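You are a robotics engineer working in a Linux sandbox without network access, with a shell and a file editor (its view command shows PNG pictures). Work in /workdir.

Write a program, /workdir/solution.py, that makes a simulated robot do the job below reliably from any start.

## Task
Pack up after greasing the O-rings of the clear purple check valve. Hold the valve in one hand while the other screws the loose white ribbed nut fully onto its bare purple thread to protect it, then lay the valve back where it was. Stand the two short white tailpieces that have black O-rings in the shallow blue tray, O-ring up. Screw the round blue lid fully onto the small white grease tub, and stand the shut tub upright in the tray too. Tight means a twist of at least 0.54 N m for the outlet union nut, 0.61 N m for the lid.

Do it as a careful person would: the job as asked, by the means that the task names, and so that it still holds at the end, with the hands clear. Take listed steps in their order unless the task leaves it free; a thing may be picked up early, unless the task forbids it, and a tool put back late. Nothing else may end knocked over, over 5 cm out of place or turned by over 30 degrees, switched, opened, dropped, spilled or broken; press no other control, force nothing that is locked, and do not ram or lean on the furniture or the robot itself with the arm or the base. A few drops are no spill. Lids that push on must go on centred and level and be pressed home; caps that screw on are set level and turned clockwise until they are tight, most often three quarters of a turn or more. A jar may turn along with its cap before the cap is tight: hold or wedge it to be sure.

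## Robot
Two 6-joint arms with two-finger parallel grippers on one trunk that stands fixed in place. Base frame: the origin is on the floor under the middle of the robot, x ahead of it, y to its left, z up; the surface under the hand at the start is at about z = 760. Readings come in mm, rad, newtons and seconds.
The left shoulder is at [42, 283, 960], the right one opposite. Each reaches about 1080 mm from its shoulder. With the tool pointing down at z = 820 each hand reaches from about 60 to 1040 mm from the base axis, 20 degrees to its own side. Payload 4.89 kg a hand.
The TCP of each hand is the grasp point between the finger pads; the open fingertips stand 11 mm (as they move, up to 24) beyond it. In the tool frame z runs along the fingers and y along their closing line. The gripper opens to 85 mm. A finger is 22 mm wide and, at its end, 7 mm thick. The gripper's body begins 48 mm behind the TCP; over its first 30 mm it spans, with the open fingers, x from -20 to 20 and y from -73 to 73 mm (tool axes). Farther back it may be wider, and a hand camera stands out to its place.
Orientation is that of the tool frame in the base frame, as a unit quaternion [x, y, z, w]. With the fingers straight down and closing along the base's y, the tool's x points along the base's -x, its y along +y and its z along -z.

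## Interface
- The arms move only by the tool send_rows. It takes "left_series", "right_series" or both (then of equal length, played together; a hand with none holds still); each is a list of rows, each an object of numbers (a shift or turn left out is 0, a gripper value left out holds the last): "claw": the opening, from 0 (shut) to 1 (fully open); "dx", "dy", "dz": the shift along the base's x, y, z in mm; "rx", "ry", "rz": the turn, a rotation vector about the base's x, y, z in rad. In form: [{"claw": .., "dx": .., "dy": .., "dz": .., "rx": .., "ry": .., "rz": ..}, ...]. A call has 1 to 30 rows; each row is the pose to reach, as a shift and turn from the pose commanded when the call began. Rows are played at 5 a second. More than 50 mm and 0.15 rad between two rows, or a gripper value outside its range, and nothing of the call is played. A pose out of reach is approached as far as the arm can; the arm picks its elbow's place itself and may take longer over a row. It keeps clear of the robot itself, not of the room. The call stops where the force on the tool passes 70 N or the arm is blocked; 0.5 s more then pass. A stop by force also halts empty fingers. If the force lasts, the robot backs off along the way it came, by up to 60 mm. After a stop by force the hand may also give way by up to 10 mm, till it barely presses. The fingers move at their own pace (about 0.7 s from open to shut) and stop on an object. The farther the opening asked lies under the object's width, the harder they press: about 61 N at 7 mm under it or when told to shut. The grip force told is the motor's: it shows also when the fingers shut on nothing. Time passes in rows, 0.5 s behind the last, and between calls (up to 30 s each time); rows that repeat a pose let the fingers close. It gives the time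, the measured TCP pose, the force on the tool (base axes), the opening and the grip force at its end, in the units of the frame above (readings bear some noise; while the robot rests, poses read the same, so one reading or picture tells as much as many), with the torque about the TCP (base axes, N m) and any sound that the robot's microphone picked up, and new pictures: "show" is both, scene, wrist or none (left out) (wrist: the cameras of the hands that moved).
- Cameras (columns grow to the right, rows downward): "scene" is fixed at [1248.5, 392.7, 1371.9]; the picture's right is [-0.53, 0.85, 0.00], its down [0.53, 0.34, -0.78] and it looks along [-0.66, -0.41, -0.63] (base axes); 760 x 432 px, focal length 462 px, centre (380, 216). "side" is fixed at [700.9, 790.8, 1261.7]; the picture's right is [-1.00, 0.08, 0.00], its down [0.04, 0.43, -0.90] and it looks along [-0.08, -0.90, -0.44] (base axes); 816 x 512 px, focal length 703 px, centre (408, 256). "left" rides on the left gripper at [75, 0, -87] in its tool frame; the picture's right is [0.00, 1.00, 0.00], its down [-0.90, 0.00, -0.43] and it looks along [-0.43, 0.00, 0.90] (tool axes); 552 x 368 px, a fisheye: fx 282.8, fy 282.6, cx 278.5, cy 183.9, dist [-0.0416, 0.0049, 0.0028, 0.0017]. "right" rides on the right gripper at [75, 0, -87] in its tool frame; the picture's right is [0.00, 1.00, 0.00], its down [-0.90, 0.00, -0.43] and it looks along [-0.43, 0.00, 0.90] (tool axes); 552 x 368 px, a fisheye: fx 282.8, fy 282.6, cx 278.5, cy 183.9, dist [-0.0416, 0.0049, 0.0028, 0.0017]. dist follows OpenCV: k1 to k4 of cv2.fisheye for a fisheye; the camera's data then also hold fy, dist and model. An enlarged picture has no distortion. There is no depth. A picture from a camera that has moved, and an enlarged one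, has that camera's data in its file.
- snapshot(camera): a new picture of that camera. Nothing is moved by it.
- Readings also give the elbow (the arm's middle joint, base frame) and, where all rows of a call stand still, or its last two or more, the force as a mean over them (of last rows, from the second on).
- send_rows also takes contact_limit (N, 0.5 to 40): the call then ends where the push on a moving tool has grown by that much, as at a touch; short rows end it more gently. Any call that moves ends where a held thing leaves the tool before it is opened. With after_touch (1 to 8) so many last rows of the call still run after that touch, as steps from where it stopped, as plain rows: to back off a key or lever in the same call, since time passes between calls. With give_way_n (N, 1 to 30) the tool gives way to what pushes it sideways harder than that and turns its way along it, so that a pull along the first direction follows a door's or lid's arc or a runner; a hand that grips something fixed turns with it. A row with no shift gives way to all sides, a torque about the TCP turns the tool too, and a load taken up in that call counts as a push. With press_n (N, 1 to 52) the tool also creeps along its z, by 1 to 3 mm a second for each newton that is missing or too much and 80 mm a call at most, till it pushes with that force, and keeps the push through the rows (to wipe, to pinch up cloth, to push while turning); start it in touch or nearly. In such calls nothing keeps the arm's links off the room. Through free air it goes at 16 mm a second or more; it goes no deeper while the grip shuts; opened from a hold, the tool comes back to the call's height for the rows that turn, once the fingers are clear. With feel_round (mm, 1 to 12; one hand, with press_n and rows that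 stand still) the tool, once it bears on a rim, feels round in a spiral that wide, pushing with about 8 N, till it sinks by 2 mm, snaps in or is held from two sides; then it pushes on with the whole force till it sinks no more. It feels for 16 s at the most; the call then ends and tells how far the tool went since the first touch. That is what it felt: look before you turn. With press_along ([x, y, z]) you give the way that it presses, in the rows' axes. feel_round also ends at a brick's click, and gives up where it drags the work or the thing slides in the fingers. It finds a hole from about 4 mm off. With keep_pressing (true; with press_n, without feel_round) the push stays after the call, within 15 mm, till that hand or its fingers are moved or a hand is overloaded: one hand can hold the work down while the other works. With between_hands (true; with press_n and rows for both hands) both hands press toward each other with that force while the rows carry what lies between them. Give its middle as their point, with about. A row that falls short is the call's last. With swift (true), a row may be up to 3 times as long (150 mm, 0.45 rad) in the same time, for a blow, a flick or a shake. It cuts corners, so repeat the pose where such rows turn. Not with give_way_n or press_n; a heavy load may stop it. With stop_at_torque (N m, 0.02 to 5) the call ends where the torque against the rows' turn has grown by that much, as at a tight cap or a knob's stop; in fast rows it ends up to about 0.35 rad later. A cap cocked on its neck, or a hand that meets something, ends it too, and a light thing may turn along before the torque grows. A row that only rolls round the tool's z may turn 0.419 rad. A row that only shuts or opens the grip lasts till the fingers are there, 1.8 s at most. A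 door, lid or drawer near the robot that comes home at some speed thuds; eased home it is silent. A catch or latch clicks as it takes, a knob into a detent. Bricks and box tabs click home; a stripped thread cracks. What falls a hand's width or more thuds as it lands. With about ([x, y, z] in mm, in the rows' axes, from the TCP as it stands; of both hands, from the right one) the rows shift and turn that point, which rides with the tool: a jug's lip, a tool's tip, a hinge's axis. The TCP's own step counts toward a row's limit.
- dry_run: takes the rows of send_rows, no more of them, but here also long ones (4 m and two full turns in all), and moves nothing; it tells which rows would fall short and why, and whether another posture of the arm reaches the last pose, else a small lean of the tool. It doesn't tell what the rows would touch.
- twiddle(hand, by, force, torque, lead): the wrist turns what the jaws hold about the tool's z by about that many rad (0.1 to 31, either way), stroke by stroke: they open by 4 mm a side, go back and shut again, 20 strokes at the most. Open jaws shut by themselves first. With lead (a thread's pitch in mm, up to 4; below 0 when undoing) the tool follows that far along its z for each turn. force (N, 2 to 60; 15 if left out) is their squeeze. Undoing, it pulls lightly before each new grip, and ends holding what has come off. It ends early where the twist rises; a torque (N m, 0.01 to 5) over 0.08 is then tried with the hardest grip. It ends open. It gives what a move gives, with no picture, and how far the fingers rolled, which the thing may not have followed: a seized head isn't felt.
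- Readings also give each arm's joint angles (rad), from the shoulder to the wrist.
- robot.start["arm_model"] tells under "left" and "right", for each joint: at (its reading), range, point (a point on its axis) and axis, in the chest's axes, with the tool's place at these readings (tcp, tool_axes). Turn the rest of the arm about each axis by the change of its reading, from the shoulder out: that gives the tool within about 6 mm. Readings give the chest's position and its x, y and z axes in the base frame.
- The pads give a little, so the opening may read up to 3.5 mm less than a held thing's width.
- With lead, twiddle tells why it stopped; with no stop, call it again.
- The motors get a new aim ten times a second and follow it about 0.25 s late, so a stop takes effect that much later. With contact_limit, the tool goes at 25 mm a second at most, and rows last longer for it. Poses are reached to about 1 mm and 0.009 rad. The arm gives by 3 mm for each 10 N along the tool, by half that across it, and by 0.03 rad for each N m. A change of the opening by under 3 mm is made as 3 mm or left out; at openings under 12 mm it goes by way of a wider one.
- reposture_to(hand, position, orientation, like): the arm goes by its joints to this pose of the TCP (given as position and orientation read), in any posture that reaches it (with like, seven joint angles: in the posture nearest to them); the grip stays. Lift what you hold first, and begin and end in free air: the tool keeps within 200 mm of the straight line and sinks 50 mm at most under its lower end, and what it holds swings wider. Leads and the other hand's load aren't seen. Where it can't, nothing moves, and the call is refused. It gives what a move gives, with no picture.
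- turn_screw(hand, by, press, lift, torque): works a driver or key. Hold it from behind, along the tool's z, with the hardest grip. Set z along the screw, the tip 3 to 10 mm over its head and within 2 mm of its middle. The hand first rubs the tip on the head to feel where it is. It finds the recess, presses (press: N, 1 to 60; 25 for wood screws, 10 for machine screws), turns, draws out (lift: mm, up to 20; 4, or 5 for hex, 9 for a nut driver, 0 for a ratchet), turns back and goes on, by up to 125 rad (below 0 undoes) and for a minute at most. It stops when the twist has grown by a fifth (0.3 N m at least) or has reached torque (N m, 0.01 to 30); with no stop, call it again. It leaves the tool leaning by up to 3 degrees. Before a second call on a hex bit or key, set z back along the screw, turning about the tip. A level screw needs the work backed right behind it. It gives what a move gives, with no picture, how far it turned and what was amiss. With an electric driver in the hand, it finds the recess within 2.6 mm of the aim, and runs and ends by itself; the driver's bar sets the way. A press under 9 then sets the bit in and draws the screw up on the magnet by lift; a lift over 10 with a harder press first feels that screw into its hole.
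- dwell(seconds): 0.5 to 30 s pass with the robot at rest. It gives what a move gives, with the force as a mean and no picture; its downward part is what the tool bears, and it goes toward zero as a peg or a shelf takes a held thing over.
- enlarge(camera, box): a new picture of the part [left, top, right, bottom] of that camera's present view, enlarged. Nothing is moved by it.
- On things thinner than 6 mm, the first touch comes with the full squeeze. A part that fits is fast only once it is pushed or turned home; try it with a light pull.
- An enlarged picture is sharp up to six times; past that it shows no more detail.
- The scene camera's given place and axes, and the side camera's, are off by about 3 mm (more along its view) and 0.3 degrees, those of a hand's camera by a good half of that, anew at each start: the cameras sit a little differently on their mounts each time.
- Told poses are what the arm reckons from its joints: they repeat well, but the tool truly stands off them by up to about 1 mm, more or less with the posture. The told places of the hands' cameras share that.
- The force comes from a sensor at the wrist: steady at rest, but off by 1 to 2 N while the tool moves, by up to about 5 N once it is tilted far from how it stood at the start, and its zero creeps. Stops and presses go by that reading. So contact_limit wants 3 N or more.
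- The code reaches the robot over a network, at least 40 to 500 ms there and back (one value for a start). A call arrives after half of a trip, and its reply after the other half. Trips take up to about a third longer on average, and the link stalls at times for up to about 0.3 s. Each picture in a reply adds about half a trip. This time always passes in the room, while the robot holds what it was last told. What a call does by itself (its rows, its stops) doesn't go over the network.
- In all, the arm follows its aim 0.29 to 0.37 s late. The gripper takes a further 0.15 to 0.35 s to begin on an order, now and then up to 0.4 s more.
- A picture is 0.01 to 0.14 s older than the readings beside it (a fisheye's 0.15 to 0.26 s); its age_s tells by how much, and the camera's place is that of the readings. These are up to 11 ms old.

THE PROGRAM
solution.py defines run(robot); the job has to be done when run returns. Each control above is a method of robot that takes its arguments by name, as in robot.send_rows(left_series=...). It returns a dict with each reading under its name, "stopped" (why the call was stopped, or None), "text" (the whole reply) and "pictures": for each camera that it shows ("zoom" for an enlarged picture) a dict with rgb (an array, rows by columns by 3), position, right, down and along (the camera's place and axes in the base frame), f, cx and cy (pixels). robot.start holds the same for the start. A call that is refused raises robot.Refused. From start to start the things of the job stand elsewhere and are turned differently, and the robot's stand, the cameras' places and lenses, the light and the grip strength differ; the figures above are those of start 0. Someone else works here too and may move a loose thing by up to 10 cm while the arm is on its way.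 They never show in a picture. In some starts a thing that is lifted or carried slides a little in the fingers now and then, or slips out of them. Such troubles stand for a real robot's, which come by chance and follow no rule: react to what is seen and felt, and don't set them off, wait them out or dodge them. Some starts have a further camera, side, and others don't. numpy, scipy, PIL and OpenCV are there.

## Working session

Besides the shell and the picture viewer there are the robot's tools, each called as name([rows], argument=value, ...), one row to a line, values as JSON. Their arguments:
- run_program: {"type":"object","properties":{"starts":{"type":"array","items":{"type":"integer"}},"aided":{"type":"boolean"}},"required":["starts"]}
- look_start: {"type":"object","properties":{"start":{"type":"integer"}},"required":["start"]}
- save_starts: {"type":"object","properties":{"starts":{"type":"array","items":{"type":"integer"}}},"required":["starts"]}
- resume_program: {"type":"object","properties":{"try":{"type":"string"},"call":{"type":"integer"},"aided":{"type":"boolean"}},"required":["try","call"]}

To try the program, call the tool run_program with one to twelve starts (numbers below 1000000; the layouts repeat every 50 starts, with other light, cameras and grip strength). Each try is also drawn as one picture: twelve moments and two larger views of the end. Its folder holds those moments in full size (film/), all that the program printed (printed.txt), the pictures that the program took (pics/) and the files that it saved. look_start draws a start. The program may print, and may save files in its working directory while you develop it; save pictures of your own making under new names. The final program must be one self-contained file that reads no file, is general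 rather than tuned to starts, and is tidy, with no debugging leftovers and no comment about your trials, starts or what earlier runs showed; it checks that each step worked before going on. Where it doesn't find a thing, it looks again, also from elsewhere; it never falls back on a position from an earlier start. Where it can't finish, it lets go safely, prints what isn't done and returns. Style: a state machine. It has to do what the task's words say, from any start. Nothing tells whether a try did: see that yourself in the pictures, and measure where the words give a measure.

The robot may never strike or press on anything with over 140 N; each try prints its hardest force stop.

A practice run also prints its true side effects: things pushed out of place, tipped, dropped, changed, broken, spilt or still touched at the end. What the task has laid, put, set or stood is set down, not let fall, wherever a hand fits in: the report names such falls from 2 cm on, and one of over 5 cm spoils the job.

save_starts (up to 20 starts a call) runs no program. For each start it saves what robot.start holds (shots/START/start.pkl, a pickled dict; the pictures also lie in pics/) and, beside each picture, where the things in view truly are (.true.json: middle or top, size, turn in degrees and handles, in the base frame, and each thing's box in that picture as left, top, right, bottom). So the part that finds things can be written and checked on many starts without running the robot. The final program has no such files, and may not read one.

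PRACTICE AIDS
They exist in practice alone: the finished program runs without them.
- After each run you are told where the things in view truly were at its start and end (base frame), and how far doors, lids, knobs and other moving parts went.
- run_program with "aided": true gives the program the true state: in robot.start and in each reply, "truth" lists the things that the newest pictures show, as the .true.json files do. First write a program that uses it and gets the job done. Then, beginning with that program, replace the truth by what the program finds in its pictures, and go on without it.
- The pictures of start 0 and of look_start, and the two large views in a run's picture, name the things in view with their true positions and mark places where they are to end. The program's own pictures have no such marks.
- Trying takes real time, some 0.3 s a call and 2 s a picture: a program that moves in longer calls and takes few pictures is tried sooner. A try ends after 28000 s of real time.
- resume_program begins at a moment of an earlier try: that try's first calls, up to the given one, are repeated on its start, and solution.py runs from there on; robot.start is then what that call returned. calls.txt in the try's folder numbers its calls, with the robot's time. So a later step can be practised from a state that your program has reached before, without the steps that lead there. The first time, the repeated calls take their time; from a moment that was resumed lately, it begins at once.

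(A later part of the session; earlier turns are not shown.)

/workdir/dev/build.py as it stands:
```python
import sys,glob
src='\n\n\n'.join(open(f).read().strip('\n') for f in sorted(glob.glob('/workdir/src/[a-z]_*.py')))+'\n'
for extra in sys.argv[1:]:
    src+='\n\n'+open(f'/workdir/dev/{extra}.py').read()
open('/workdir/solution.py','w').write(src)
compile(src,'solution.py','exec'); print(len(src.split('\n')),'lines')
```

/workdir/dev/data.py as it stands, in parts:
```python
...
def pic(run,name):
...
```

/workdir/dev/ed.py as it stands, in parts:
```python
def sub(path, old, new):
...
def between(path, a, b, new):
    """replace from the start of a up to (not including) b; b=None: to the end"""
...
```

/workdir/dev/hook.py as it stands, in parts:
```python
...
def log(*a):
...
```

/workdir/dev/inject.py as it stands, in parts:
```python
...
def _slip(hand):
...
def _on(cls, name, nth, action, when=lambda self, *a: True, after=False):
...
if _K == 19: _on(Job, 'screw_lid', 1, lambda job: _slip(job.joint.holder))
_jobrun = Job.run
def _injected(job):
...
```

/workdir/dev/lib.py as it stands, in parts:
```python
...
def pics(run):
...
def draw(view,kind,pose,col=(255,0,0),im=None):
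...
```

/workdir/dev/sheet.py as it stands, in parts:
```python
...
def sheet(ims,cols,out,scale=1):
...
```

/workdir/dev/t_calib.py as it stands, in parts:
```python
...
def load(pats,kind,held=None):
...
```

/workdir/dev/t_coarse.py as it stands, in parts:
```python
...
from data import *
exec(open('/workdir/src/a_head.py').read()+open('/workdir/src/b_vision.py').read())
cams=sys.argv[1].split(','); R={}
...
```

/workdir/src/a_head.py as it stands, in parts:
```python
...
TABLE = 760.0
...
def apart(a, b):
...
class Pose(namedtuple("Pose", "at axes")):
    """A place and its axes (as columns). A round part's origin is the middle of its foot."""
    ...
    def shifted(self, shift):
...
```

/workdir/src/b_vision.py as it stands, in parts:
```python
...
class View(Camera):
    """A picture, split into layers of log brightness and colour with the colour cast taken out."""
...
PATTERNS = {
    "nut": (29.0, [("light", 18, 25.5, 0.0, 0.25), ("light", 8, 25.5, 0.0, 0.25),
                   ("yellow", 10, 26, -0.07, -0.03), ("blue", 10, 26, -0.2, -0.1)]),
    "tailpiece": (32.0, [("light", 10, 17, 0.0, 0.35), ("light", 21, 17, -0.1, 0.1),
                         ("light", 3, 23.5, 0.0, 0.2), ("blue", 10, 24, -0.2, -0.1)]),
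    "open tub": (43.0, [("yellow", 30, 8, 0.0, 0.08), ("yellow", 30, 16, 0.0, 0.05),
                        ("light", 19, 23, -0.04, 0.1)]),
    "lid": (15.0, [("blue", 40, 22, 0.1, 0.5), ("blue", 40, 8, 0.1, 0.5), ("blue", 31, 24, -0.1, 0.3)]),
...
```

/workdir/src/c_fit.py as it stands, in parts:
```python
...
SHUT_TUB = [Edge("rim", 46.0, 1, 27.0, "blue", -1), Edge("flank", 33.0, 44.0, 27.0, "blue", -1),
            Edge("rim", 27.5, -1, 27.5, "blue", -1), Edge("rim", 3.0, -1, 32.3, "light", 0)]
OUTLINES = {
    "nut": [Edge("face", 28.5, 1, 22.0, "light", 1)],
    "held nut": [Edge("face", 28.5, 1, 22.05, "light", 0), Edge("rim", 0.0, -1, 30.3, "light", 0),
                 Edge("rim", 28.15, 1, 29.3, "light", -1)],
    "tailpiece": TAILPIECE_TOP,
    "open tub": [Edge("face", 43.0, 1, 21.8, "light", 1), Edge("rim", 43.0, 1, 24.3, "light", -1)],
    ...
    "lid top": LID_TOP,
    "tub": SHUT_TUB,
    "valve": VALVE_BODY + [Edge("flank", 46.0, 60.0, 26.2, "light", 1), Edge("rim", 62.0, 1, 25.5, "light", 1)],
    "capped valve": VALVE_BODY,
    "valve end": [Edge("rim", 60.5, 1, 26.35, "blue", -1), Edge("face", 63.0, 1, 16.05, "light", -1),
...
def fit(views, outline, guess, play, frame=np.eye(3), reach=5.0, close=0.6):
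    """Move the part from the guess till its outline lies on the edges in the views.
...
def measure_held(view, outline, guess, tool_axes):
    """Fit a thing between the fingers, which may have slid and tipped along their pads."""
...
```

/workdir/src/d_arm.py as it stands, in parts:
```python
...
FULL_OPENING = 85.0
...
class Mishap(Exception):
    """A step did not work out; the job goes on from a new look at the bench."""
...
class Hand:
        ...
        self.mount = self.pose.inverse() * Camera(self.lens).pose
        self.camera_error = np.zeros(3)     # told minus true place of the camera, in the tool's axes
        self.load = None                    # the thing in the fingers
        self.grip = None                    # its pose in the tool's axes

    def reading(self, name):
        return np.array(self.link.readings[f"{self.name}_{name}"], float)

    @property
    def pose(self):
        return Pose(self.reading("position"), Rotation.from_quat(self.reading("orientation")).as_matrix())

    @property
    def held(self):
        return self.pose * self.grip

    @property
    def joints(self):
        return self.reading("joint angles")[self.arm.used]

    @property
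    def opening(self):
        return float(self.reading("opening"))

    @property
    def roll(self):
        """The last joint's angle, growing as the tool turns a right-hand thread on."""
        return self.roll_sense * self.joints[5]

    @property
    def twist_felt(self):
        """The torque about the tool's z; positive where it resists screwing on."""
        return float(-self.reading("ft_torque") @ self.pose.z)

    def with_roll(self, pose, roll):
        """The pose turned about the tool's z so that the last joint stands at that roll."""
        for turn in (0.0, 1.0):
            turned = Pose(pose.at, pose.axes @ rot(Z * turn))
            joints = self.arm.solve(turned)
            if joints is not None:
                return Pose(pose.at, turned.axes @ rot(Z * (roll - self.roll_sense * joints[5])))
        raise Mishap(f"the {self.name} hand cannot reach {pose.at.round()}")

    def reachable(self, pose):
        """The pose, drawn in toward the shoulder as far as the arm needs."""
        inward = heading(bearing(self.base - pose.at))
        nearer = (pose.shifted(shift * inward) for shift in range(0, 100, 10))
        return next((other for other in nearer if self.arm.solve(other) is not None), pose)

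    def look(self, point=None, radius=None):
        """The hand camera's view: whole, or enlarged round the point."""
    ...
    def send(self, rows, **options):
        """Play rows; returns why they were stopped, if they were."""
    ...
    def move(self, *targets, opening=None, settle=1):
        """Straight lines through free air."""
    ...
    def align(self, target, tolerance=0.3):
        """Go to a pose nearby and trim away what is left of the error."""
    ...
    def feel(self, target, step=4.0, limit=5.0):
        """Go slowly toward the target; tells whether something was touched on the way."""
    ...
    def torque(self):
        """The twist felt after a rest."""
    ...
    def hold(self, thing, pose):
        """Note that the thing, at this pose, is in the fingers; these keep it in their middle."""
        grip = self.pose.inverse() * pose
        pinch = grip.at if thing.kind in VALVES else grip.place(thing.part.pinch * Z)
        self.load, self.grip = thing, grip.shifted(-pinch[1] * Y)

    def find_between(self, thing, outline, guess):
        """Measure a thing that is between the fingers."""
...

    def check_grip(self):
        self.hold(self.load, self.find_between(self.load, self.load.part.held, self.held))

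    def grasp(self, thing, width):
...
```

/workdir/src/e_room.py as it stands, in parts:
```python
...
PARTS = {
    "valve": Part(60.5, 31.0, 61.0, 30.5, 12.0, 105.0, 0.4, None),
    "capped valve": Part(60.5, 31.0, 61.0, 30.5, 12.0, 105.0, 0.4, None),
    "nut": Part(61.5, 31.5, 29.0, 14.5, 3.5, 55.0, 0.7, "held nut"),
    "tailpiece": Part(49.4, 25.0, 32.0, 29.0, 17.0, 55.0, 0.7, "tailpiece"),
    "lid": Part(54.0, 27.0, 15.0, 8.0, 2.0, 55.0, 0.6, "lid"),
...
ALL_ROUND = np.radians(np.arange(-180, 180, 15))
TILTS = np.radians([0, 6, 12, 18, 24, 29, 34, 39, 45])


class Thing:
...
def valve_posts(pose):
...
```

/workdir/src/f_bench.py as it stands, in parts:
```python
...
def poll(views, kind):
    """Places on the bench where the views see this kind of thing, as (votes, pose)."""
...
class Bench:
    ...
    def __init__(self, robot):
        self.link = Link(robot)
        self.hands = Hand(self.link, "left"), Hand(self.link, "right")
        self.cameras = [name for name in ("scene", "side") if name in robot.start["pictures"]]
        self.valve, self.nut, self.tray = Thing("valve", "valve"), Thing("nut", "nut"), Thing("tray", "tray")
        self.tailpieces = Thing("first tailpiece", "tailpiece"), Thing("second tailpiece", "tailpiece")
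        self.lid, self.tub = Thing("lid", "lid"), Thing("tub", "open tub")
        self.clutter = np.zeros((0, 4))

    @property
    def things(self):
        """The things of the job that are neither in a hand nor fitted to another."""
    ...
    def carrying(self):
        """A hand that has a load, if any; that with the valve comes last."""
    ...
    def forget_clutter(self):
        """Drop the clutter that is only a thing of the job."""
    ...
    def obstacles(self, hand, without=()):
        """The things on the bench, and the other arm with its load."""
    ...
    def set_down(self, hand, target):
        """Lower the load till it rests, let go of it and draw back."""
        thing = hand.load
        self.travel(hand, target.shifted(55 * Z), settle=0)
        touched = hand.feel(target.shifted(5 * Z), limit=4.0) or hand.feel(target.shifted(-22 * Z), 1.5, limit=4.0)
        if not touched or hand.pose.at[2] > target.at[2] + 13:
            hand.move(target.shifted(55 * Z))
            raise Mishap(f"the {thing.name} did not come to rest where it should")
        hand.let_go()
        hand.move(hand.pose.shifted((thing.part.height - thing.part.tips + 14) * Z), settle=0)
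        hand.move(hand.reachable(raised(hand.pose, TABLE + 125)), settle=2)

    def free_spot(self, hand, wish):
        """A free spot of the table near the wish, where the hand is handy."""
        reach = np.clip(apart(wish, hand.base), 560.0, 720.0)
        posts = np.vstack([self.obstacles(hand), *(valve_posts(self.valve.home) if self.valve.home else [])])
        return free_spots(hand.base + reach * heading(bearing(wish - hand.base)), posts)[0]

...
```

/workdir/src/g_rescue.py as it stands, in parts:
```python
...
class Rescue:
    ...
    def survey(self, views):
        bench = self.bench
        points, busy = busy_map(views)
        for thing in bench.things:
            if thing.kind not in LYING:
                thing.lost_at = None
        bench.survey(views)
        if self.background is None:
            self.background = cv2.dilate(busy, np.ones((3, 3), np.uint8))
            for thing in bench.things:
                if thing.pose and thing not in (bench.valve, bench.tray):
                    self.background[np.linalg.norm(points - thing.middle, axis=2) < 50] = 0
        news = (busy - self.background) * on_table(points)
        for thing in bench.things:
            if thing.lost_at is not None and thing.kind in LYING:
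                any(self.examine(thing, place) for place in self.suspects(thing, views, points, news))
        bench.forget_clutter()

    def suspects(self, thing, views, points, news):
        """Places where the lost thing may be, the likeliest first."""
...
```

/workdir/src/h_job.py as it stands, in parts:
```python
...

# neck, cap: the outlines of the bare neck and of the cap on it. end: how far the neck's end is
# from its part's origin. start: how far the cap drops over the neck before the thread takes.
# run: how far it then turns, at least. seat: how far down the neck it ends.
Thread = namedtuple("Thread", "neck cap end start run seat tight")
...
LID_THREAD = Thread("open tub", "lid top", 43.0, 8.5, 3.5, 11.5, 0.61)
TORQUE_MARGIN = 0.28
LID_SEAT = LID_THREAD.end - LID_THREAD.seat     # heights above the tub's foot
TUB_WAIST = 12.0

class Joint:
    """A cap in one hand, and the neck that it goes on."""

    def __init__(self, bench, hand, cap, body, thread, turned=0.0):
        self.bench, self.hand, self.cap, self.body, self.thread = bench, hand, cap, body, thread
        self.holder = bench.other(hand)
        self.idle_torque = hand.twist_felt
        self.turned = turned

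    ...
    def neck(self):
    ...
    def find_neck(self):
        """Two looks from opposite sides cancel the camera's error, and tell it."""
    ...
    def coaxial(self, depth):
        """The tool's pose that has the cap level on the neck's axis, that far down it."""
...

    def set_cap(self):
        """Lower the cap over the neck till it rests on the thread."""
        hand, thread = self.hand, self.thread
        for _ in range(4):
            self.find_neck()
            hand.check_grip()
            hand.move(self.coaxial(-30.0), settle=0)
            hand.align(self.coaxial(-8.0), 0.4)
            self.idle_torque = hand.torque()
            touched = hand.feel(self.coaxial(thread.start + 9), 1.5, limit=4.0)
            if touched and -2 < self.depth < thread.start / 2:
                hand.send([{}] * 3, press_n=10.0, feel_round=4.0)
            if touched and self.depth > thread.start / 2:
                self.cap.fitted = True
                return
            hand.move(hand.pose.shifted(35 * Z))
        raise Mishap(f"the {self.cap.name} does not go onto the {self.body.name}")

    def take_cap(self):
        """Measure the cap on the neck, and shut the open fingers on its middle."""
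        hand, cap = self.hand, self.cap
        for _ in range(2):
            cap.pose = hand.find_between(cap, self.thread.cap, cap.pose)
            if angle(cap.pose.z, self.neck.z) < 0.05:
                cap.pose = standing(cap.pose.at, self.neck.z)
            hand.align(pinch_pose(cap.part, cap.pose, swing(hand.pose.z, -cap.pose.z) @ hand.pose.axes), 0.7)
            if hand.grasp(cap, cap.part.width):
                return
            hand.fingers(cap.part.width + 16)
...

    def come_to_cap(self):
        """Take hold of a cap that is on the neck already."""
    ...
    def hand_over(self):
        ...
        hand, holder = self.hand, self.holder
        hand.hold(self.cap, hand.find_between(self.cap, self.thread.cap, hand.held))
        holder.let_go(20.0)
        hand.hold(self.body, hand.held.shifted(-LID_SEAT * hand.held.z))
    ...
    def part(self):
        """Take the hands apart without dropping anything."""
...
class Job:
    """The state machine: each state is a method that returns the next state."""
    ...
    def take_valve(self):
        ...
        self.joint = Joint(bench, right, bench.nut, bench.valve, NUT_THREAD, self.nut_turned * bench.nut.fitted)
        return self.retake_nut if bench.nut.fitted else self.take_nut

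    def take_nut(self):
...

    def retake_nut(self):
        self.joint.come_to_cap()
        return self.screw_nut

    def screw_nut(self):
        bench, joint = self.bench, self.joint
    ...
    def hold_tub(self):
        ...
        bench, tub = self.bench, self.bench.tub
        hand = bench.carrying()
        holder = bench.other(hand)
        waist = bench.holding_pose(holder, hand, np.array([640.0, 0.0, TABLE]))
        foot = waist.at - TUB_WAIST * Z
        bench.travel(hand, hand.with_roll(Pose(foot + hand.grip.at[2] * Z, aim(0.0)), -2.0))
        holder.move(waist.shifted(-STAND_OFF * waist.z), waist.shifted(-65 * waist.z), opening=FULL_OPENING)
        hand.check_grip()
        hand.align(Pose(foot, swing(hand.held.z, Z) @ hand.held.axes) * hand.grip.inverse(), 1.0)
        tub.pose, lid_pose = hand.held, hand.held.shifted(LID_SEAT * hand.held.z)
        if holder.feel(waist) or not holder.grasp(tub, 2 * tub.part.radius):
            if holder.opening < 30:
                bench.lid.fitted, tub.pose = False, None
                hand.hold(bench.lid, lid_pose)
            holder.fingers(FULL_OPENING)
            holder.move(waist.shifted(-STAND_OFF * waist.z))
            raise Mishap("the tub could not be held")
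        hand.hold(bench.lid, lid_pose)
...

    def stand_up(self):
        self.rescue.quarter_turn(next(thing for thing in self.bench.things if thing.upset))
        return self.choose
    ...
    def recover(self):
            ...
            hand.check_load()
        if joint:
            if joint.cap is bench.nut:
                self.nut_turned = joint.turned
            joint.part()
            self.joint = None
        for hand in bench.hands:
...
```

View /workdir/runs/016_start1104/film.png

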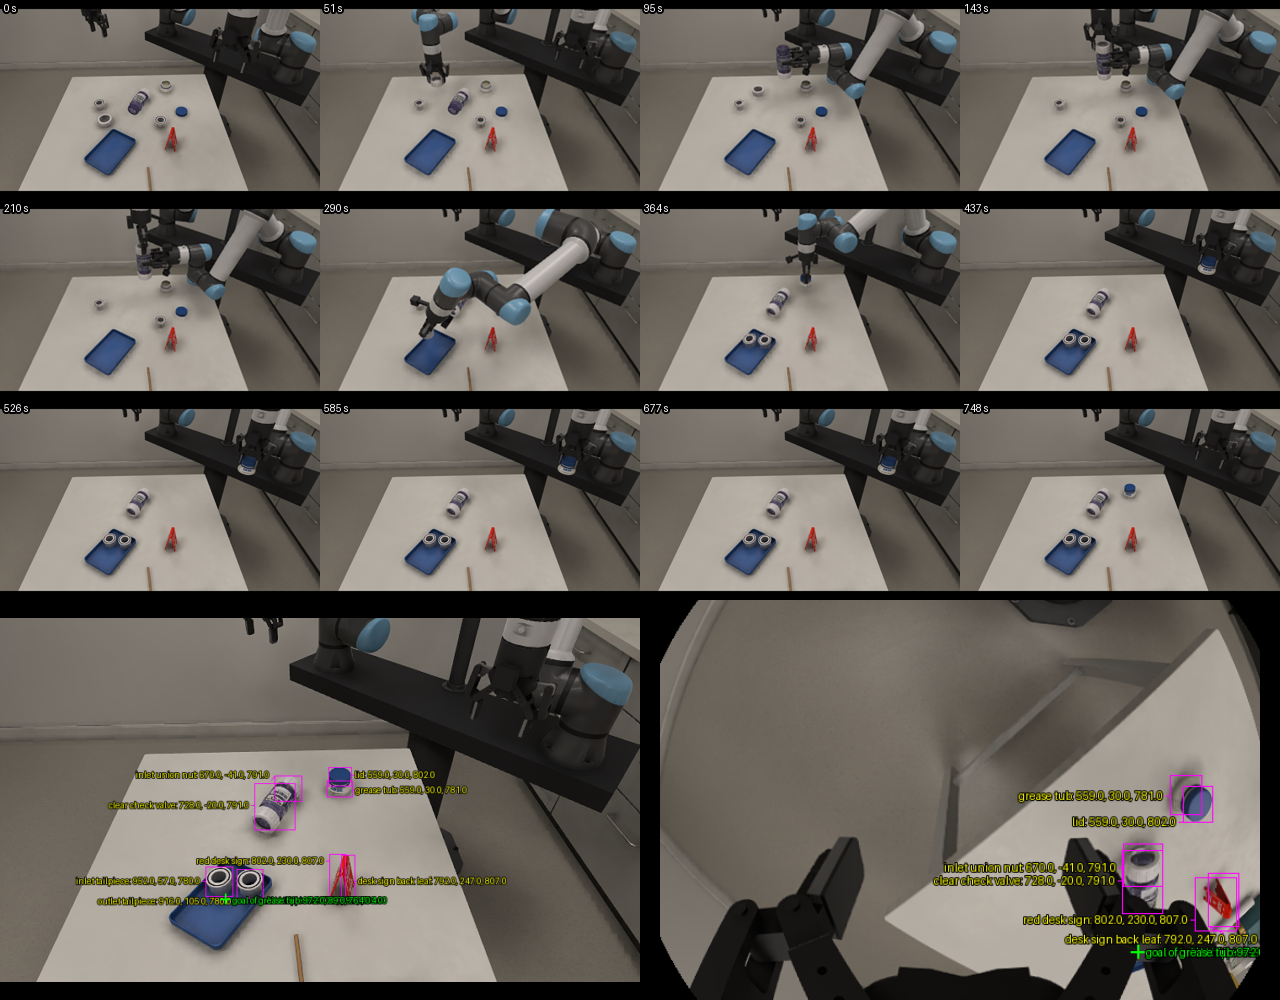

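```bash
cd /workdir/dev && cat > t_hang.py <<'EOF'
from lib import *
OUTLINES['tub foot']=SHUT_TUB[3:]
ims=[]
def case(run,k):
    fits=[f for f in pickle.load(open(f'/workdir/runs/{run}/fits.pkl','rb')) if f.get('held') and f['kind']=='lid']
    f=fits[k]; zs=[n for n in pics(run) if n.endswith('zoom')]
    eyes={n:np.array(json.load(open(f'/workdir/runs/{run}/pics/{n}.json'))['position']) for n in zs}
    n=min(eyes,key=lambda n:np.linalg.norm(eyes[n]-f['eye'])); p=pic(run,n); v=View(p,p['position']-f['eye'])
    lid=Pose(*f['pose']); foot=lid.shifted(-(LID_SEAT+1.5)*lid.z)
    r=fit([v],'tub foot',foot,[0.7,0.7,2,0.02,0.02,0],reach=3.0); 
    print(run,k,'lid sup',round(f['support'],2),'foot',round(r.support,2),r.hits,(r.pose.at-foot.at).round(1))
    ims.append(cv2.resize(draw(v,'tub',r.pose),(240,240),interpolation=cv2.INTER_AREA))
for k in (0,1,2,5): case('016_start1104',k)
for s in (37,38,39,1100,1101,1102,1103,1106): case(f'016_start{s}',0)
sheet(ims[:8],4,'/workdir/view/a.png')
EOF
python t_hang.py
```

```text
016_start1104 0 lid sup 0.97 foot 0.0 0 [0. 0. 0.]
016_start1104 1 lid sup 0.93 foot 0.57 17 [-1.4 -0.1  0.7]
016_start1104 2 lid sup 0.89 foot 0.6 18 [-1.9  0.2  2.9]
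016_start1104 5 lid sup 0.89 foot 0.63 19 [-1.9  0.5  2.3]
016_start37 0 lid sup 0.97 foot 0.0 0 [0. 0. 0.]
016_start38 0 lid sup 0.99 foot 0.0 0 [0. 0. 0.]
016_start39 0 lid sup 0.91 foot 0.0 0 [0. 0. 0.]
016_start1100 0 lid sup 0.87 foot 0.0 0 [0. 0. 0.]
016_start1101 0 lid sup 0.97 foot 0.0 0 [0. 0. 0.]
016_start1102 0 lid sup 0.94 foot 0.0 0 [0. 0. 0.]
016_start1103 0 lid sup 0.94 foot 0.0 0 [0. 0. 0.]
016_start1106 0 lid sup 0.99 foot 0.0 0 [0. 0. 0.]
```

View /workdir/view/a.png

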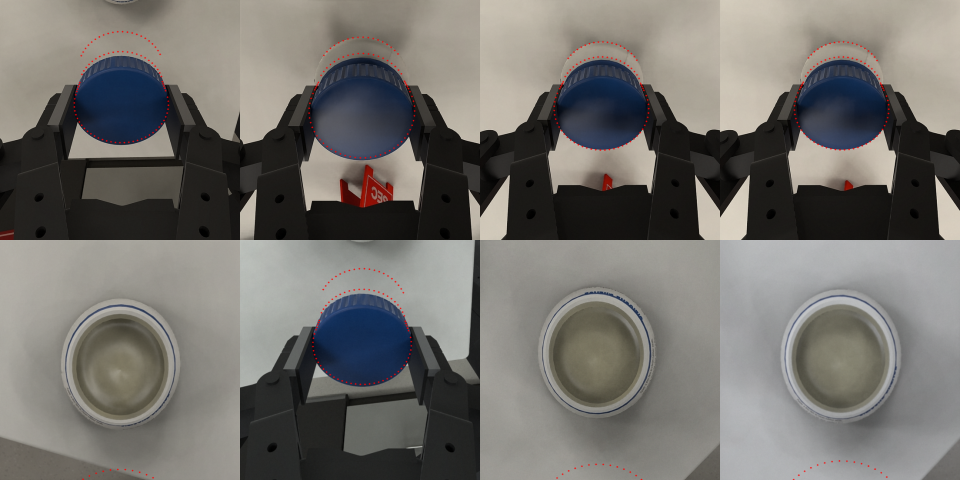

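```bash
cd /workdir/dev && grep -h -A40 " - set_cap" ../runs/016_start*/log.txt ../runs/015_start*/log.txt | grep -E "^     depth [0-9]" | grep "turned 0.00" | awk '{print $2}' | sort -n | tr '\n' ' '; echo; cat > t_false.py <<'EOF'
from lib import *
import copy
def survey_views(run,k):
    ps=[n for n in pics(run) if not n.endswith('zoom') and not n.startswith('000')]
    idx=[i for i,n in enumerate(ps) if n.endswith('scene') and len(ps)>i+5 and ps[i+5].endswith('right')]
    return [View(pic(run,n)) for n in ps[idx[k]:idx[k]+6]]
base=copy.deepcopy(PATTERNS['open tub'])
for run,k in [('016_start1104',1),('016_start1104',0)]+[(f'016_start{s}',0) for s in (37,38,39,1100,1101,1102,1103,1106,1107,1108,1109)]:
    V=survey_views(run,k); out=[]
    for extra in ([],[("colour",8,30,-0.7,-0.45),("purple",8,30,-0.1,-0.03)],[("light",30,8,-0.75,-0.5)],[("colour",8,30,-0.7,-0.45),("colour",8,23,-0.7,-0.45),("light",30,8,-0.75,-0.5)]):
        PATTERNS['open tub']=(base[0],base[1]+extra)
        pl=sorted(poll(V,'open tub'),key=lambda p:-p[0]); ch=[]
        for v,p in pl:
            if all(apart(p.at,q.at)>40 for _,q in ch): ch.append((v,p))
        out.append(' '.join(f'{v:.1f}@{p.at[0]:.0f},{p.at[1]:.0f}' for v,p in ch[:2]))
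    print(run[9:],k,' | '.join(out))
EOF
python t_false.py
```

```text
5.30 5.36 5.37 5.38 5.39 5.52 5.66 5.71 5.72 5.72 5.73 5.85 6.01 6.07 6.12 6.20 6.21 6.35 6.41 8.10 8.15 8.28 8.43 8.48 8.56 8.58 8.59 8.61 8.65 8.69 8.70 8.70 8.73 8.75 8.75 8.80 8.82 8.84 8.90 9.11 9.21 
1104 1 0.9@820,296 0.8@806,222 | 0.3@990,498 0.3@946,456 | 0.7@946,456 0.4@990,498 | 0.7@946,456 0.3@990,498
1104 0 5.4@538,-12 1.0@806,222 | 5.4@538,-12 0.4@992,498 | 4.6@542,-12 0.5@948,458 | 4.6@542,-12 0.5@946,456
37 0 3.6@500,196 1.1@806,246 | 3.8@500,196 0.3@954,462 | 2.8@500,196 0.4@808,470 | 2.8@500,196 0.3@952,462
38 0 4.6@476,-78 1.0@818,216 | 4.6@476,-78 0.4@1006,314 | 3.8@476,-78 0.9@966,402 | 3.8@476,-78 0.4@970,410
39 0 4.2@518,-194 2.0@738,172 | 4.2@518,-194 0.8@902,404 | 3.1@518,-194 0.8@902,404 | 3.1@518,-194 0.5@902,404
1100 0 4.2@586,-198 1.2@780,238 | 4.0@586,-198 0.5@956,468 | 3.4@584,-198 0.4@936,458 | 3.4@584,-198 0.5@956,468
1101 0 3.2@428,4 0.9@754,236 | 3.2@428,4 0.4@914,428 | 3.1@428,4 0.8@956,468 | 3.1@428,4 0.7@958,468
1102 0 3.9@408,8 2.4@748,188 | 3.9@408,8 0.6@884,396 | 3.1@408,8 0.7@884,396 | 3.1@408,8 0.6@884,396
1103 0 5.7@634,204 1.3@780,206 | 5.7@634,204 0.4@460,-296 | 4.5@634,204 0.4@960,464 | 4.5@634,204 0.3@960,464
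1106 0 3.9@482,-16 0.9@858,250 | 3.9@482,-16 0.6@976,418 | 3.1@484,-22 1.0@1030,494 | 3.1@484,-22 0.8@982,432
1107 0 3.9@484,132 1.4@742,170 | 3.9@484,132 0.7@968,-338 | 3.4@484,132 0.7@886,394 | 3.6@484,132 0.6@884,392
1108 0 3.4@338,26 1.1@882,402 | 3.4@338,26 0.4@922,334 | 3.3@338,26 0.6@922,430 | 3.3@338,26 0.7@922,430
1109 0 4.7@482,-30 1.4@740,218 | 4.5@482,-30 1.1@886,394 | 3.6@488,-34 1.0@864,382 | 3.5@488,-34 1.1@908,414
```

```bash
cd /workdir/dev && cat > /tmp/e6.py <<'EOF'
import sys; sys.path.insert(0,'/workdir/dev')
from ed import *
H='src/h_job.py'; G='src/g_rescue.py'; F='src/f_bench.py'; D='src/d_arm.py'
sub('src/b_vision.py','''                        ("light", 19, 23, -0.04, 0.1)]),''','''                        ("light", 19, 23, -0.04, 0.1), ("colour", 8, 30, -0.7, -0.45)]),''')
sub('src/c_fit.py','''    "tub": SHUT_TUB,
''','''    "tub": SHUT_TUB,
    "tub foot": SHUT_TUB[3:],
''')
between(H,'    def set_cap(self):','    def take_cap(self):','''    @property
    def on_thread(self):
        return self.thread.start / 2 < self.depth < self.thread.start + 5

    def set_cap(self):
        """Lower the cap over the neck till it rests on the thread."""
        hand, thread = self.hand, self.thread
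        for _ in range(4):
            self.find_neck()
            hand.check_grip()
            hand.move(self.coaxial(-30.0), settle=0)
            hand.align(self.coaxial(-8.0), 0.4)
            self.idle_torque = hand.torque()
            hand.feel(self.coaxial(thread.start + 9), 1.5, limit=4.0)
            if not self.on_thread:
                hand.check_grip(thread.cap)
                if abs(self.depth) < thread.start / 2:
                    hand.send([{}] * 3, press_n=10.0, feel_round=4.0)
            if self.on_thread:
                self.cap.fitted = True
                return
            hand.move(hand.pose.shifted(35 * Z))
        raise Mishap(f"the {self.cap.name} does not go onto the {self.body.name}")

    def cap_fell_on(self):
        """Whether the cap has slipped out of the fingers onto the neck."""
        hand, cap = self.hand, self.cap
        if cap.pose or cap.fitted or not self.body.pose or apart(cap.lost_at, self.neck.at) > 15:
            return False
        hand.move(hand.pose.shifted(15 * Z), opening=FULL_OPENING, settle=2)
        guess = self.neck.shifted(-self.thread.start * self.neck.z)
        cap.fitted = measure_held(hand.look(guess.at, 55), self.thread.cap, guess, hand.pose.axes).support > 0.6
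        return cap.fitted

''')
sub(H,'''        hand.hold(self.cap, hand.find_between(self.cap, self.thread.cap, hand.held))
''','''        hand.check_grip(self.thread.cap)
''')
sub(D,'''    def check_grip(self):
        self.hold(self.load, self.find_between(self.load, self.load.part.held, self.held))
''','''    def check_grip(self, outline=None):
        """Measure the load anew: it may have slid."""
        self.hold(self.load, self.find_between(self.load, outline or self.load.part.held, self.held))
''')
sub(D,'''        self.load, self.grip = thing, grip.shifted(-pinch[1] * Y)
''','''        self.load, self.grip, thing.lost_at = thing, grip.shifted(-pinch[1] * Y), None
''')
sub(H,'''        return self.retake_nut if bench.nut.fitted else self.take_nut
''','''        return self.retake_cap if bench.nut.fitted else self.take_nut
''')
sub(H,'''    def retake_nut(self):
        self.joint.come_to_cap()
        return self.screw_nut

''','')
sub(H,'''    def stand_up(self):
''','''    def retake_cap(self):
        self.joint.come_to_cap()
        return self.screw_nut if self.joint.cap is self.bench.nut else self.start_lid

    def stand_up(self):
''')
sub(H,'''        if joint:
            if joint.cap is bench.nut:
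''','''        if joint:
            if joint.cap_fell_on():
                return self.retake_cap
            if joint.cap is bench.nut:
''')
sub(G,'''        bench.forget_clutter()

    def suspects''','''        hand = bench.carrying()
        if hand and hand.load is bench.lid and not bench.tub.pose:
            self.look_under_lid(hand)
        bench.forget_clutter()

    def look_under_lid(self, hand):
        """See whether the tub has come up along with its lid."""
        bench, view = self.bench, hand.look(hand.held.at, 55)
        lid = measure_held(view, "lid top", hand.held, hand.pose.axes).pose
        foot = lid.shifted(-(bench.tub.part.height - LID_THREAD.start) * lid.z)
        found = fit([view], "tub foot", foot, [0.7, 0.7, 2, 0.02, 0.02, 0], reach=3.0)
        if found.support > 0.45:
            bench.lid.fitted, bench.tub.kind = True, "tub"
            hand.hold(bench.tub, found.pose)

    def suspects''')
sub(G,"bench.tub.part.height - LID_THREAD.start","PARTS[\"tub\"].height - PARTS[\"lid\"].height + 2")
sub(F,'''        if not touched or hand.pose.at[2] > target.at[2] + 13:
            hand.move(target.shifted(55 * Z))
''','''        if not touched or hand.pose.at[2] > target.at[2] + (22 if thing is self.valve else 13):
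            self.blocked.append((*target.at[:2], 30.0, TABLE))
            hand.move(target.shifted(55 * Z))
''')
sub(F,'''        self.clutter = np.zeros((0, 4))

''','''        self.clutter = np.zeros((0, 4))
        self.blocked = []       # posts where a load did not come to rest

''')
sub(F,'''        posts = np.vstack([self.obstacles(hand), *(valve_posts(self.valve.home) if self.valve.home else [])])
''','''        kept_free = valve_posts(self.valve.home) if self.valve.home else []
        posts = np.vstack([self.obstacles(hand), *self.blocked, *kept_free])
''')
EOF
python /tmp/e6.py; python build.py; python names.py; sed -i 's/for extra in (\[\],.*):$/for extra in ([],):/' t_false.py; python t_false.py
```

```text
1889 lines
undefined []
unused []
self attrs unknown {'at'}
long lines []
1104 1 0.3@990,498 0.3@946,456
1104 0 5.4@538,-12 0.5@946,458
37 0 3.8@500,196 0.4@980,490
38 0 4.6@476,-78 0.4@1004,314
39 0 4.2@518,-194 0.8@902,404
1100 0 4.0@586,-198 0.7@956,468
1101 0 3.2@428,4 0.5@958,468
1102 0 3.9@408,8 0.6@884,396
1103 0 5.7@634,204 0.8@860,28
1106 0 3.9@482,-16 0.7@984,434
1107 0 3.9@484,132 0.7@968,-338
1108 0 3.4@338,26 0.7@922,430
1109 0 4.6@482,-30 1.2@906,414
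```

```bash
cd /workdir/dev && cat > /tmp/e7.py <<'EOF'
import sys; sys.path.insert(0,'/workdir/dev')
from ed import *
H='src/h_job.py'; G='src/g_rescue.py'; E='src/e_room.py'
s=open('/workdir/'+H).read(); i=s.index('# neck, cap: the outlines'); j=s.index('class Joint:'); block=s[i:j]
between(H,'# neck, cap: the outlines','class Joint:','')
block=block.replace('TORQUE_MARGIN = 0.28\n','TORQUE_MARGIN = 0.28                            # how far over "tight" a cap is turned\n').rstrip('\n')+'\n'
block=block.replace('# run: how far it then turns, at least. seat: how far down the neck it ends.','# run: how far it then turns, at least. seat: how far down the neck it ends. tight: the twist asked.')
sub(E,'''TILTS = np.radians([0, 6, 12, 18, 24, 29, 34, 39, 45])
''','''TILTS = np.radians([0, 6, 12, 18, 24, 29, 34, 39, 45])

'''+block)
sub(G,'(PARTS["tub"].height - PARTS["lid"].height + 2)','(LID_SEAT + 1.5)')
sub('dev/inject.py','_jobrun = Job.run','''def _second(hand, *a):
    return hand.load is not None and hand.load.name == ('nut' if _K == 30 else 'lid')
if _K in (30, 31): _on(Hand, 'torque', 1, lambda hand: _slip(hand), _second)
if _K in (32, 33):
    def _offset(hand):
        if hand.load and not hand.load.fitted and hand.load.name not in _moved:
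            _moved.add(hand.load.name); log('INJECT grip offset'); hand.grip = hand.grip.shifted(Z * (-9 if _K == 32 else 10))
    _on(Hand, 'torque', None, _offset)
if _K == 34:
    _ot = Joint.on_thread.fget; _cnt = [0]
    def _blind(j):
        if j.cap is j.bench.lid and _cnt[0] < 2:
            _cnt[0] += 1; return False
        return _ot(j)
    Joint.on_thread = property(_blind)
_jobrun = Job.run''')
EOF
python /tmp/e7.py; python build.py hook inject; python names.py
```

```text
2114 lines
undefined []
unused []
self attrs unknown {'at'}
long lines []
```

run_program(starts=[1104,1503,1554,1605,1656,1707,428], aided=true)

```text
start 1104: the program ran to its end; ended at 493 s after 254 calls; force stops 0; side effects: none; picture: runs/017_start1104/film.png
truly, at the start (base frame, mm): clear check valve middle [726.0, -19.0, 791.0], turned 111.0 degrees; outlet tailpiece middle [856.0, -149.0, 776.0], turned 45.0 degrees; parts tray top [973.0, 89.0, 764.0], turned -168.0 degrees; inlet tailpiece middle [742.0, 134.0, 776.0], turned 45.0 degrees; grease tub middle [542.0, -11.0, 781.0], turned -113.0 degrees; outlet o-ring middle [856.0, -149.0, 791.0], turned 45.0 degrees; desk sign back leaf middle [792.0, 247.0, 807.0], turned to 0.0 degrees (shut -20.0, open 0.0); red desk sign middle [802.0, 230.0, 807.0], turned 29.0 degrees; inlet union nut middle [669.0, -40.0, 791.0], turned -69.0 degrees; lid middle [622.0, 155.0, 767.0], turned 45.0 degrees; inlet o-ring middle [742.0, 134.0, 791.0], turned 45.0 degrees; outlet union nut middle [898.0, -50.0, 774.0], turned 45.0 degrees; long pipe stub middle [927.0, 432.0, 777.0], turned -134.0 degrees
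truly, at the end (base frame, mm): clear check valve middle [726.0, -20.0, 791.0], turned 110.0 degrees; outlet tailpiece middle [914.0, 106.0, 780.0], turned 77.0 degrees; parts tray top [973.0, 89.0, 764.0], turned -168.0 degrees; inlet tailpiece middle [953.0, 57.0, 780.0], turned -75.0 degrees; grease tub middle [1001.0, 108.0, 785.0], turned -161.0 degrees; desk sign back leaf middle [792.0, 247.0, 807.0], turned to 0.0 degrees (shut -20.0, open 0.0); red desk sign middle [802.0, 230.0, 807.0], turned 29.0 degrees; inlet union nut middle [668.0, -42.0, 791.0], turned -70.0 degrees
truly, parts that move: desk sign back leaf turns from -20 (shut) to 0 (open) degrees: 0 at the start, 0 to 0 on the way, 0 at the end; valve flap turns from 0 (shut) to 50 (open) degrees: -0 at the start, -0 to -0 on the way, -0 at the end
the nut is tight at 0.85 N m
the lid is tight at 0.91 N m
done: the valve is capped and back; the tailpieces and the shut tub stand in the tray
END t 492.6 calls 254 cpu 30.7

start 1503: the program ran to its end; ended at 495 s after 231 calls; force stops 0; side effects: none; picture: runs/017_start1503/film.png
truly, at the start (base frame, mm): clear check valve middle [691.0, -54.0, 791.0], turned 111.0 degrees; outlet tailpiece middle [820.0, -184.0, 776.0], turned 45.0 degrees; parts tray top [938.0, 42.0, 764.0], turned -83.0 degrees; inlet tailpiece middle [707.0, 99.0, 776.0], turned 45.0 degrees; grease tub middle [634.0, 205.0, 781.0], turned 132.0 degrees; desk sign back leaf middle [756.0, 212.0, 807.0], turned to 0.0 degrees (shut -20.0, open 0.0); inlet union nut middle [634.0, -76.0, 791.0], turned -69.0 degrees; red desk sign middle [766.0, 194.0, 807.0], turned 29.0 degrees; lid middle [587.0, 120.0, 767.0], turned 45.0 degrees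; inlet o-ring middle [707.0, 99.0, 791.0], turned 45.0 degrees; gauge needle middle [892.0, 523.0, 876.0], turned to -0.0 degrees (shut 0.0, open 240.0); outlet o-ring middle [820.0, -184.0, 791.0], turned 45.0 degrees; long pipe stub middle [892.0, 396.0, 777.0], turned -134.0 degrees
truly, at the end (base frame, mm): clear check valve middle [691.0, -51.0, 791.0], turned 111.0 degrees; outlet tailpiece middle [963.0, 59.0, 780.0], turned 65.0 degrees; parts tray top [938.0, 42.0, 764.0], turned -83.0 degrees; inlet tailpiece middle [908.0, 88.0, 780.0], turned 35.0 degrees; grease tub middle [926.0, -1.0, 785.0], turned -27.0 degrees; desk sign back leaf middle [756.0, 212.0, 807.0], turned to 0.0 degrees (shut -20.0, open 0.0); inlet union nut middle [633.0, -72.0, 792.0], turned -69.0 degrees; red desk sign middle [766.0, 194.0, 807.0], turned 29.0 degrees
truly, parts that move: desk sign back leaf turns from -20 (shut) to 0 (open) degrees: 0 at the start, 0 to 0 on the way, 0 at the end; gauge needle turns from 0 (shut) to 240 (open) degrees: -0 at the start, -0 to -0 on the way, -0 at the end; valve flap turns from 0 (shut) to 50 (open) degrees: -0 at the start, -0 to -0 on the way, -0 at the end
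the nut is tight at 0.88 N m
the lid is tight at 0.94 N m
done: the valve is capped and back; the tailpieces and the shut tub stand in the tray
END t 494.4 calls 231 cpu 30.9

start 1554: the program ran to its end; ended at 487 s after 253 calls; force stops 0; side effects: none; picture: runs/017_start1554/film.png
truly, at the start (base frame, mm): clear check valve middle [726.0, -19.0, 791.0], turned 111.0 degrees; outlet tailpiece middle [856.0, -149.0, 776.0], turned 45.0 degrees; parts tray top [973.0, 89.0, 764.0], turned -168.0 degrees; inlet tailpiece middle [742.0, 134.0, 776.0], turned 45.0 degrees; grease tub middle [542.0, -11.0, 781.0], turned -113.0 degrees; lid middle [622.0, 155.0, 767.0], turned 45.0 degrees; inlet o-ring middle [742.0, 134.0, 791.0], turned 45.0 degrees; desk sign back leaf middle [792.0, 247.0, 807.0], turned to 0.0 degrees (shut -20.0, open 0.0); red desk sign middle [802.0, 230.0, 807.0], turned 29.0 degrees; inlet union nut middle [669.0, -40.0, 791.0], turned -69.0 degrees; outlet o-ring middle [856.0, -149.0, 791.0], turned 45.0 degrees
truly, at the end (base frame, mm): clear check valve middle [730.0, -20.0, 791.0], turned 111.0 degrees; outlet tailpiece middle [915.0, 103.0, 780.0], turned 75.0 degrees; parts tray top [973.0, 89.0, 764.0], turned -168.0 degrees; inlet tailpiece middle [953.0, 56.0, 780.0], turned -75.0 degrees; grease tub middle [1002.0, 109.0, 785.0], turned -112.0 degrees; desk sign back leaf middle [792.0, 247.0, 807.0], turned to 0.0 degrees (shut -20.0, open 0.0); red desk sign middle [802.0, 230.0, 807.0], turned 29.0 degrees; inlet union nut middle [673.0, -42.0, 791.0], turned -69.0 degrees
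truly, parts that move: desk sign back leaf turns from -20 (shut) to 0 (open) degrees: 0 at the start, 0 to 0 on the way, 0 at the end; valve flap turns from 0 (shut) to 50 (open) degrees: -0 at the start, -0 to -0 on the way, -0 at the end; gauge needle turns from 0 (shut) to 240 (open) degrees: -0 at the start, -0 to -0 on the way, -0 at the end; white ball valve handle turns from 90 (shut) to 0 (open) degrees: 0 at the start, 0 to 0 on the way, 0 at the end
the nut is tight at 0.83 N m
take_lid: the lid slipped out of the left hand
the lid is tight at 0.96 N m
done: the valve is capped and back; the tailpieces and the shut tub stand in the tray
END t 487.3 calls 253 cpu 29.6

start 1605: the program ran to its end; ended at 452 s after 229 calls; force stops 0; side effects: none; picture: runs/017_start1605/film.png
truly, at the start (base frame, mm): clear check valve middle [691.0, -54.0, 791.0], turned 111.0 degrees; outlet tailpiece middle [820.0, -184.0, 776.0], turned 45.0 degrees; parts tray top [965.0, 59.0, 764.0], turned 162.0 degrees; inlet tailpiece middle [707.0, 99.0, 776.0], turned 45.0 degrees; grease tub middle [339.0, 3.0, 781.0], turned -48.0 degrees; inlet union nut middle [634.0, -76.0, 791.0], turned -69.0 degrees; desk sign back leaf middle [756.0, 212.0, 807.0], turned to 0.0 degrees (shut -20.0, open 0.0); red desk sign middle [766.0, 194.0, 807.0], turned 29.0 degrees; lid middle [587.0, 120.0, 767.0], turned 45.0 degrees; inlet o-ring middle [707.0, 99.0, 791.0], turned 45.0 degrees; outlet o-ring middle [820.0, -184.0, 791.0], turned 45.0 degrees; long pipe stub middle [891.0, 396.0, 777.0], turned -134.0 degrees; outlet union nut middle [863.0, -85.0, 774.0], turned 45.0 degrees; wooden dowel middle [955.0, 283.0, 764.0], turned 51.0 degrees
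truly, at the end (base frame, mm): clear check valve middle [692.0, -60.0, 791.0], turned 111.0 degrees; outlet tailpiece middle [922.0, 49.0, 780.0], turned -25.0 degrees; parts tray top [964.0, 62.0, 764.0], turned 161.0 degrees; inlet tailpiece middle [924.0, 106.0, 780.0], turned 1.0 degrees; grease tub middle [991.0, 65.0, 785.0], turned -133.0 degrees; desk sign back leaf middle [756.0, 212.0, 807.0], turned to 0.0 degrees (shut -20.0, open 0.0); inlet union nut middle [635.0, -82.0, 791.0], turned -69.0 degrees; red desk sign middle [766.0, 194.0, 807.0], turned 29.0 degrees
truly, parts that move: desk sign back leaf turns from -20 (shut) to 0 (open) degrees: 0 at the start, 0 to 0 on the way, 0 at the end; gauge needle turns from 0 (shut) to 240 (open) degrees: -0 at the start, -0 to -0 on the way, -0 at the end; valve flap turns from 0 (shut) to 50 (open) degrees: -0 at the start, -0 to -0 on the way, -0 at the end
the nut is tight at 0.84 N m
the lid is tight at 0.89 N m
done: the valve is capped and back; the tailpieces and the shut tub stand in the tray
END t 452.1 calls 229 cpu 30.4

start 1656: the program ran to its end; ended at 538 s after 248 calls; force stops 0; side effects: none; picture: runs/017_start1656/film.png
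truly, at the start (base frame, mm): clear check valve middle [762.0, -54.0, 791.0], turned 111.0 degrees; outlet tailpiece middle [891.0, -184.0, 776.0], turned 45.0 degrees; parts tray top [1032.0, 46.0, 764.0], turned -17.0 degrees; inlet tailpiece middle [778.0, 99.0, 776.0], turned 45.0 degrees; grease tub middle [483.0, -19.0, 781.0], turned 116.0 degrees; inlet union nut middle [704.0, -76.0, 791.0], turned -69.0 degrees; lid middle [658.0, 120.0, 767.0], turned 45.0 degrees; desk sign back leaf middle [827.0, 212.0, 807.0], turned to 0.0 degrees (shut -20.0, open 0.0); inlet o-ring middle [778.0, 99.0, 791.0], turned 45.0 degrees; red desk sign middle [837.0, 194.0, 807.0], turned 29.0 degrees
truly, at the end (base frame, mm): clear check valve middle [763.0, -56.0, 791.0], turned 111.0 degrees; outlet tailpiece middle [987.0, 92.0, 780.0], turned 45.0 degrees; parts tray top [1032.0, 46.0, 764.0], turned -17.0 degrees; inlet tailpiece middle [974.0, 33.0, 780.0], turned -55.0 degrees; grease tub middle [1038.0, 52.0, 785.0], turned 22.0 degrees; inlet union nut middle [706.0, -79.0, 791.0], turned -69.0 degrees; desk sign back leaf middle [827.0, 212.0, 807.0], turned to 0.0 degrees (shut -20.0, open 0.0)
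truly, parts that move: desk sign back leaf turns from -20 (shut) to 0 (open) degrees: 0 at the start, 0 to 0 on the way, 0 at the end; valve flap turns from 0 (shut) to 50 (open) degrees: -0 at the start, -0 to -0 on the way, -0 at the end
the nut is tight at 0.86 N m
the lid is tight at 0.90 N m
done: the valve is capped and back; the tailpieces and the shut tub stand in the tray
END t 538.2 calls 248 cpu 34.0

start 1707: the program ran to its end; ended at 522 s after 277 calls; force stops 0; side effects: none; picture: runs/017_start1707/film.png
truly, at the start (base frame, mm): clear check valve middle [655.0, -89.0, 791.0], turned 111.0 degrees; outlet tailpiece middle [785.0, -219.0, 776.0], turned 45.0 degrees; parts tray top [912.0, 44.0, 764.0], turned -128.0 degrees; inlet tailpiece middle [672.0, 63.0, 776.0], turned 45.0 degrees; grease tub middle [482.0, 133.0, 781.0], turned 51.0 degrees; desk sign back leaf middle [721.0, 177.0, 807.0], turned to 0.0 degrees (shut -20.0, open 0.0); red desk sign middle [731.0, 159.0, 807.0], turned 29.0 degrees; lid middle [552.0, 85.0, 767.0], turned 45.0 degrees; inlet o-ring middle [672.0, 63.0, 791.0], turned 45.0 degrees; inlet union nut middle [598.0, -111.0, 791.0], turned -69.0 degrees; outlet o-ring middle [785.0, -219.0, 791.0], turned 45.0 degrees; long pipe stub middle [856.0, 361.0, 777.0], turned -134.0 degrees; gauge needle middle [856.0, 487.0, 876.0], turned to -0.0 degrees (shut 0.0, open 240.0); outlet union nut middle [827.0, -120.0, 774.0], turned 45.0 degrees; wooden dowel middle [919.0, 247.0, 764.0], turned 51.0 degrees
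truly, at the end (base frame, mm): clear check valve middle [656.0, -89.0, 791.0], turned 111.0 degrees; outlet tailpiece middle [858.0, 19.0, 780.0], turned 45.0 degrees; parts tray top [912.0, 44.0, 764.0], turned -128.0 degrees; inlet tailpiece middle [919.0, 12.0, 780.0], turned -35.0 degrees; grease tub middle [925.0, 84.0, 785.0], turned 38.0 degrees; inlet union nut middle [599.0, -111.0, 792.0], turned -69.0 degrees; desk sign back leaf middle [721.0, 177.0, 807.0], turned to 0.0 degrees (shut -20.0, open 0.0); red desk sign middle [731.0, 159.0, 807.0], turned 29.0 degrees; outlet union nut middle [714.0, -68.0, 791.0], turned 111.0 degrees; gauge needle middle [856.0, 487.0, 876.0], turned to -0.0 degrees (shut 0.0, open 240.0)
truly, parts that move: desk sign back leaf turns from -20 (shut) to 0 (open) degrees: 0 at the start, 0 to 0 on the way, 0 at the end; gauge needle turns from 0 (shut) to 240 (open) degrees: -0 at the start, -0 to -0 on the way, -0 at the end; valve flap turns from 0 (shut) to 50 (open) degrees: -0 at the start, -0 to -0 on the way, -0 at the end; tester bleed button slides from 0 (shut) to 4 (open) mm: -0 at the start, -0 to -0 on the way, -0 at the end; white ball valve handle turns from 90 (shut) to 0 (open) degrees: 0 at the start, 0 to 0 on the way, 0 at the end
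the nut is tight at 0.92 N m
take_lid: the tub is not where it was
the lid is tight at 0.91 N m
done: the valve is capped and back; the tailpieces and the shut tub stand in the tray
END t 522.2 calls 277 cpu 30.9

start 428: the program ran to its end; ended at 164 s after 79 calls; force stops 0; side effects: grease was dropped, not set down; picture: runs/017_start428/film.png
truly, at the start (base frame, mm): clear check valve middle [655.0, -89.0, 791.0], turned 111.0 degrees; outlet tailpiece middle [785.0, -219.0, 776.0], turned 45.0 degrees; parts tray top [919.0, 35.0, 764.0], turned -92.0 degrees; inlet tailpiece middle [672.0, 63.0, 776.0], turned 45.0 degrees; grease tub middle [457.0, 153.0, 781.0], turned -130.0 degrees; lid middle [552.0, 85.0, 767.0], turned 45.0 degrees; desk sign back leaf middle [721.0, 177.0, 807.0], turned to 0.0 degrees (shut -20.0, open 0.0); red desk sign middle [731.0, 159.0, 807.0], turned 29.0 degrees; inlet o-ring middle [672.0, 63.0, 791.0], turned 45.0 degrees; inlet union nut middle [598.0, -111.0, 791.0], turned -69.0 degrees; outlet o-ring middle [785.0, -219.0, 791.0], turned 45.0 degrees; outlet union nut middle [827.0, -120.0, 774.0], turned 45.0 degrees; long pipe stub middle [856.0, 361.0, 777.0], turned -134.0 degrees
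truly, at the end (base frame, mm): clear check valve middle [655.0, -89.0, 791.0], turned 111.0 degrees; outlet tailpiece middle [785.0, -219.0, 776.0], turned 45.0 degrees; parts tray top [919.0, 35.0, 764.0], turned -92.0 degrees; inlet tailpiece middle [672.0, 63.0, 776.0], turned 45.0 degrees; grease tub middle [379.0, 18.0, 781.0], turned -89.0 degrees; lid middle [379.0, 18.0, 799.0], turned 24.0 degrees; inlet union nut middle [598.0, -111.0, 791.0], turned -69.0 degrees; inlet o-ring middle [672.0, 63.0, 791.0], turned 45.0 degrees; desk sign back leaf middle [721.0, 177.0, 807.0], turned to 0.0 degrees (shut -20.0, open 0.0); red desk sign middle [731.0, 159.0, 807.0], turned 29.0 degrees; outlet o-ring middle [785.0, -219.0, 791.0], turned 45.0 degrees
truly, parts that move: desk sign back leaf turns from -20 (shut) to 0 (open) degrees: 0 at the start, 0 to 0 on the way, 0 at the end; tester bleed button slides from 0 (shut) to 4 (open) mm: -0 at the start, -0 to -0 on the way, -0 at the end; gauge needle turns from 0 (shut) to 240 (open) degrees: -0 at the start, -0 to -0 on the way, -0 at the end
ended in take_valve
[('grease tub', [379.0, 18.0, 781.0], 0)]
END t 163.9 calls 79 cpu 36.0
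```

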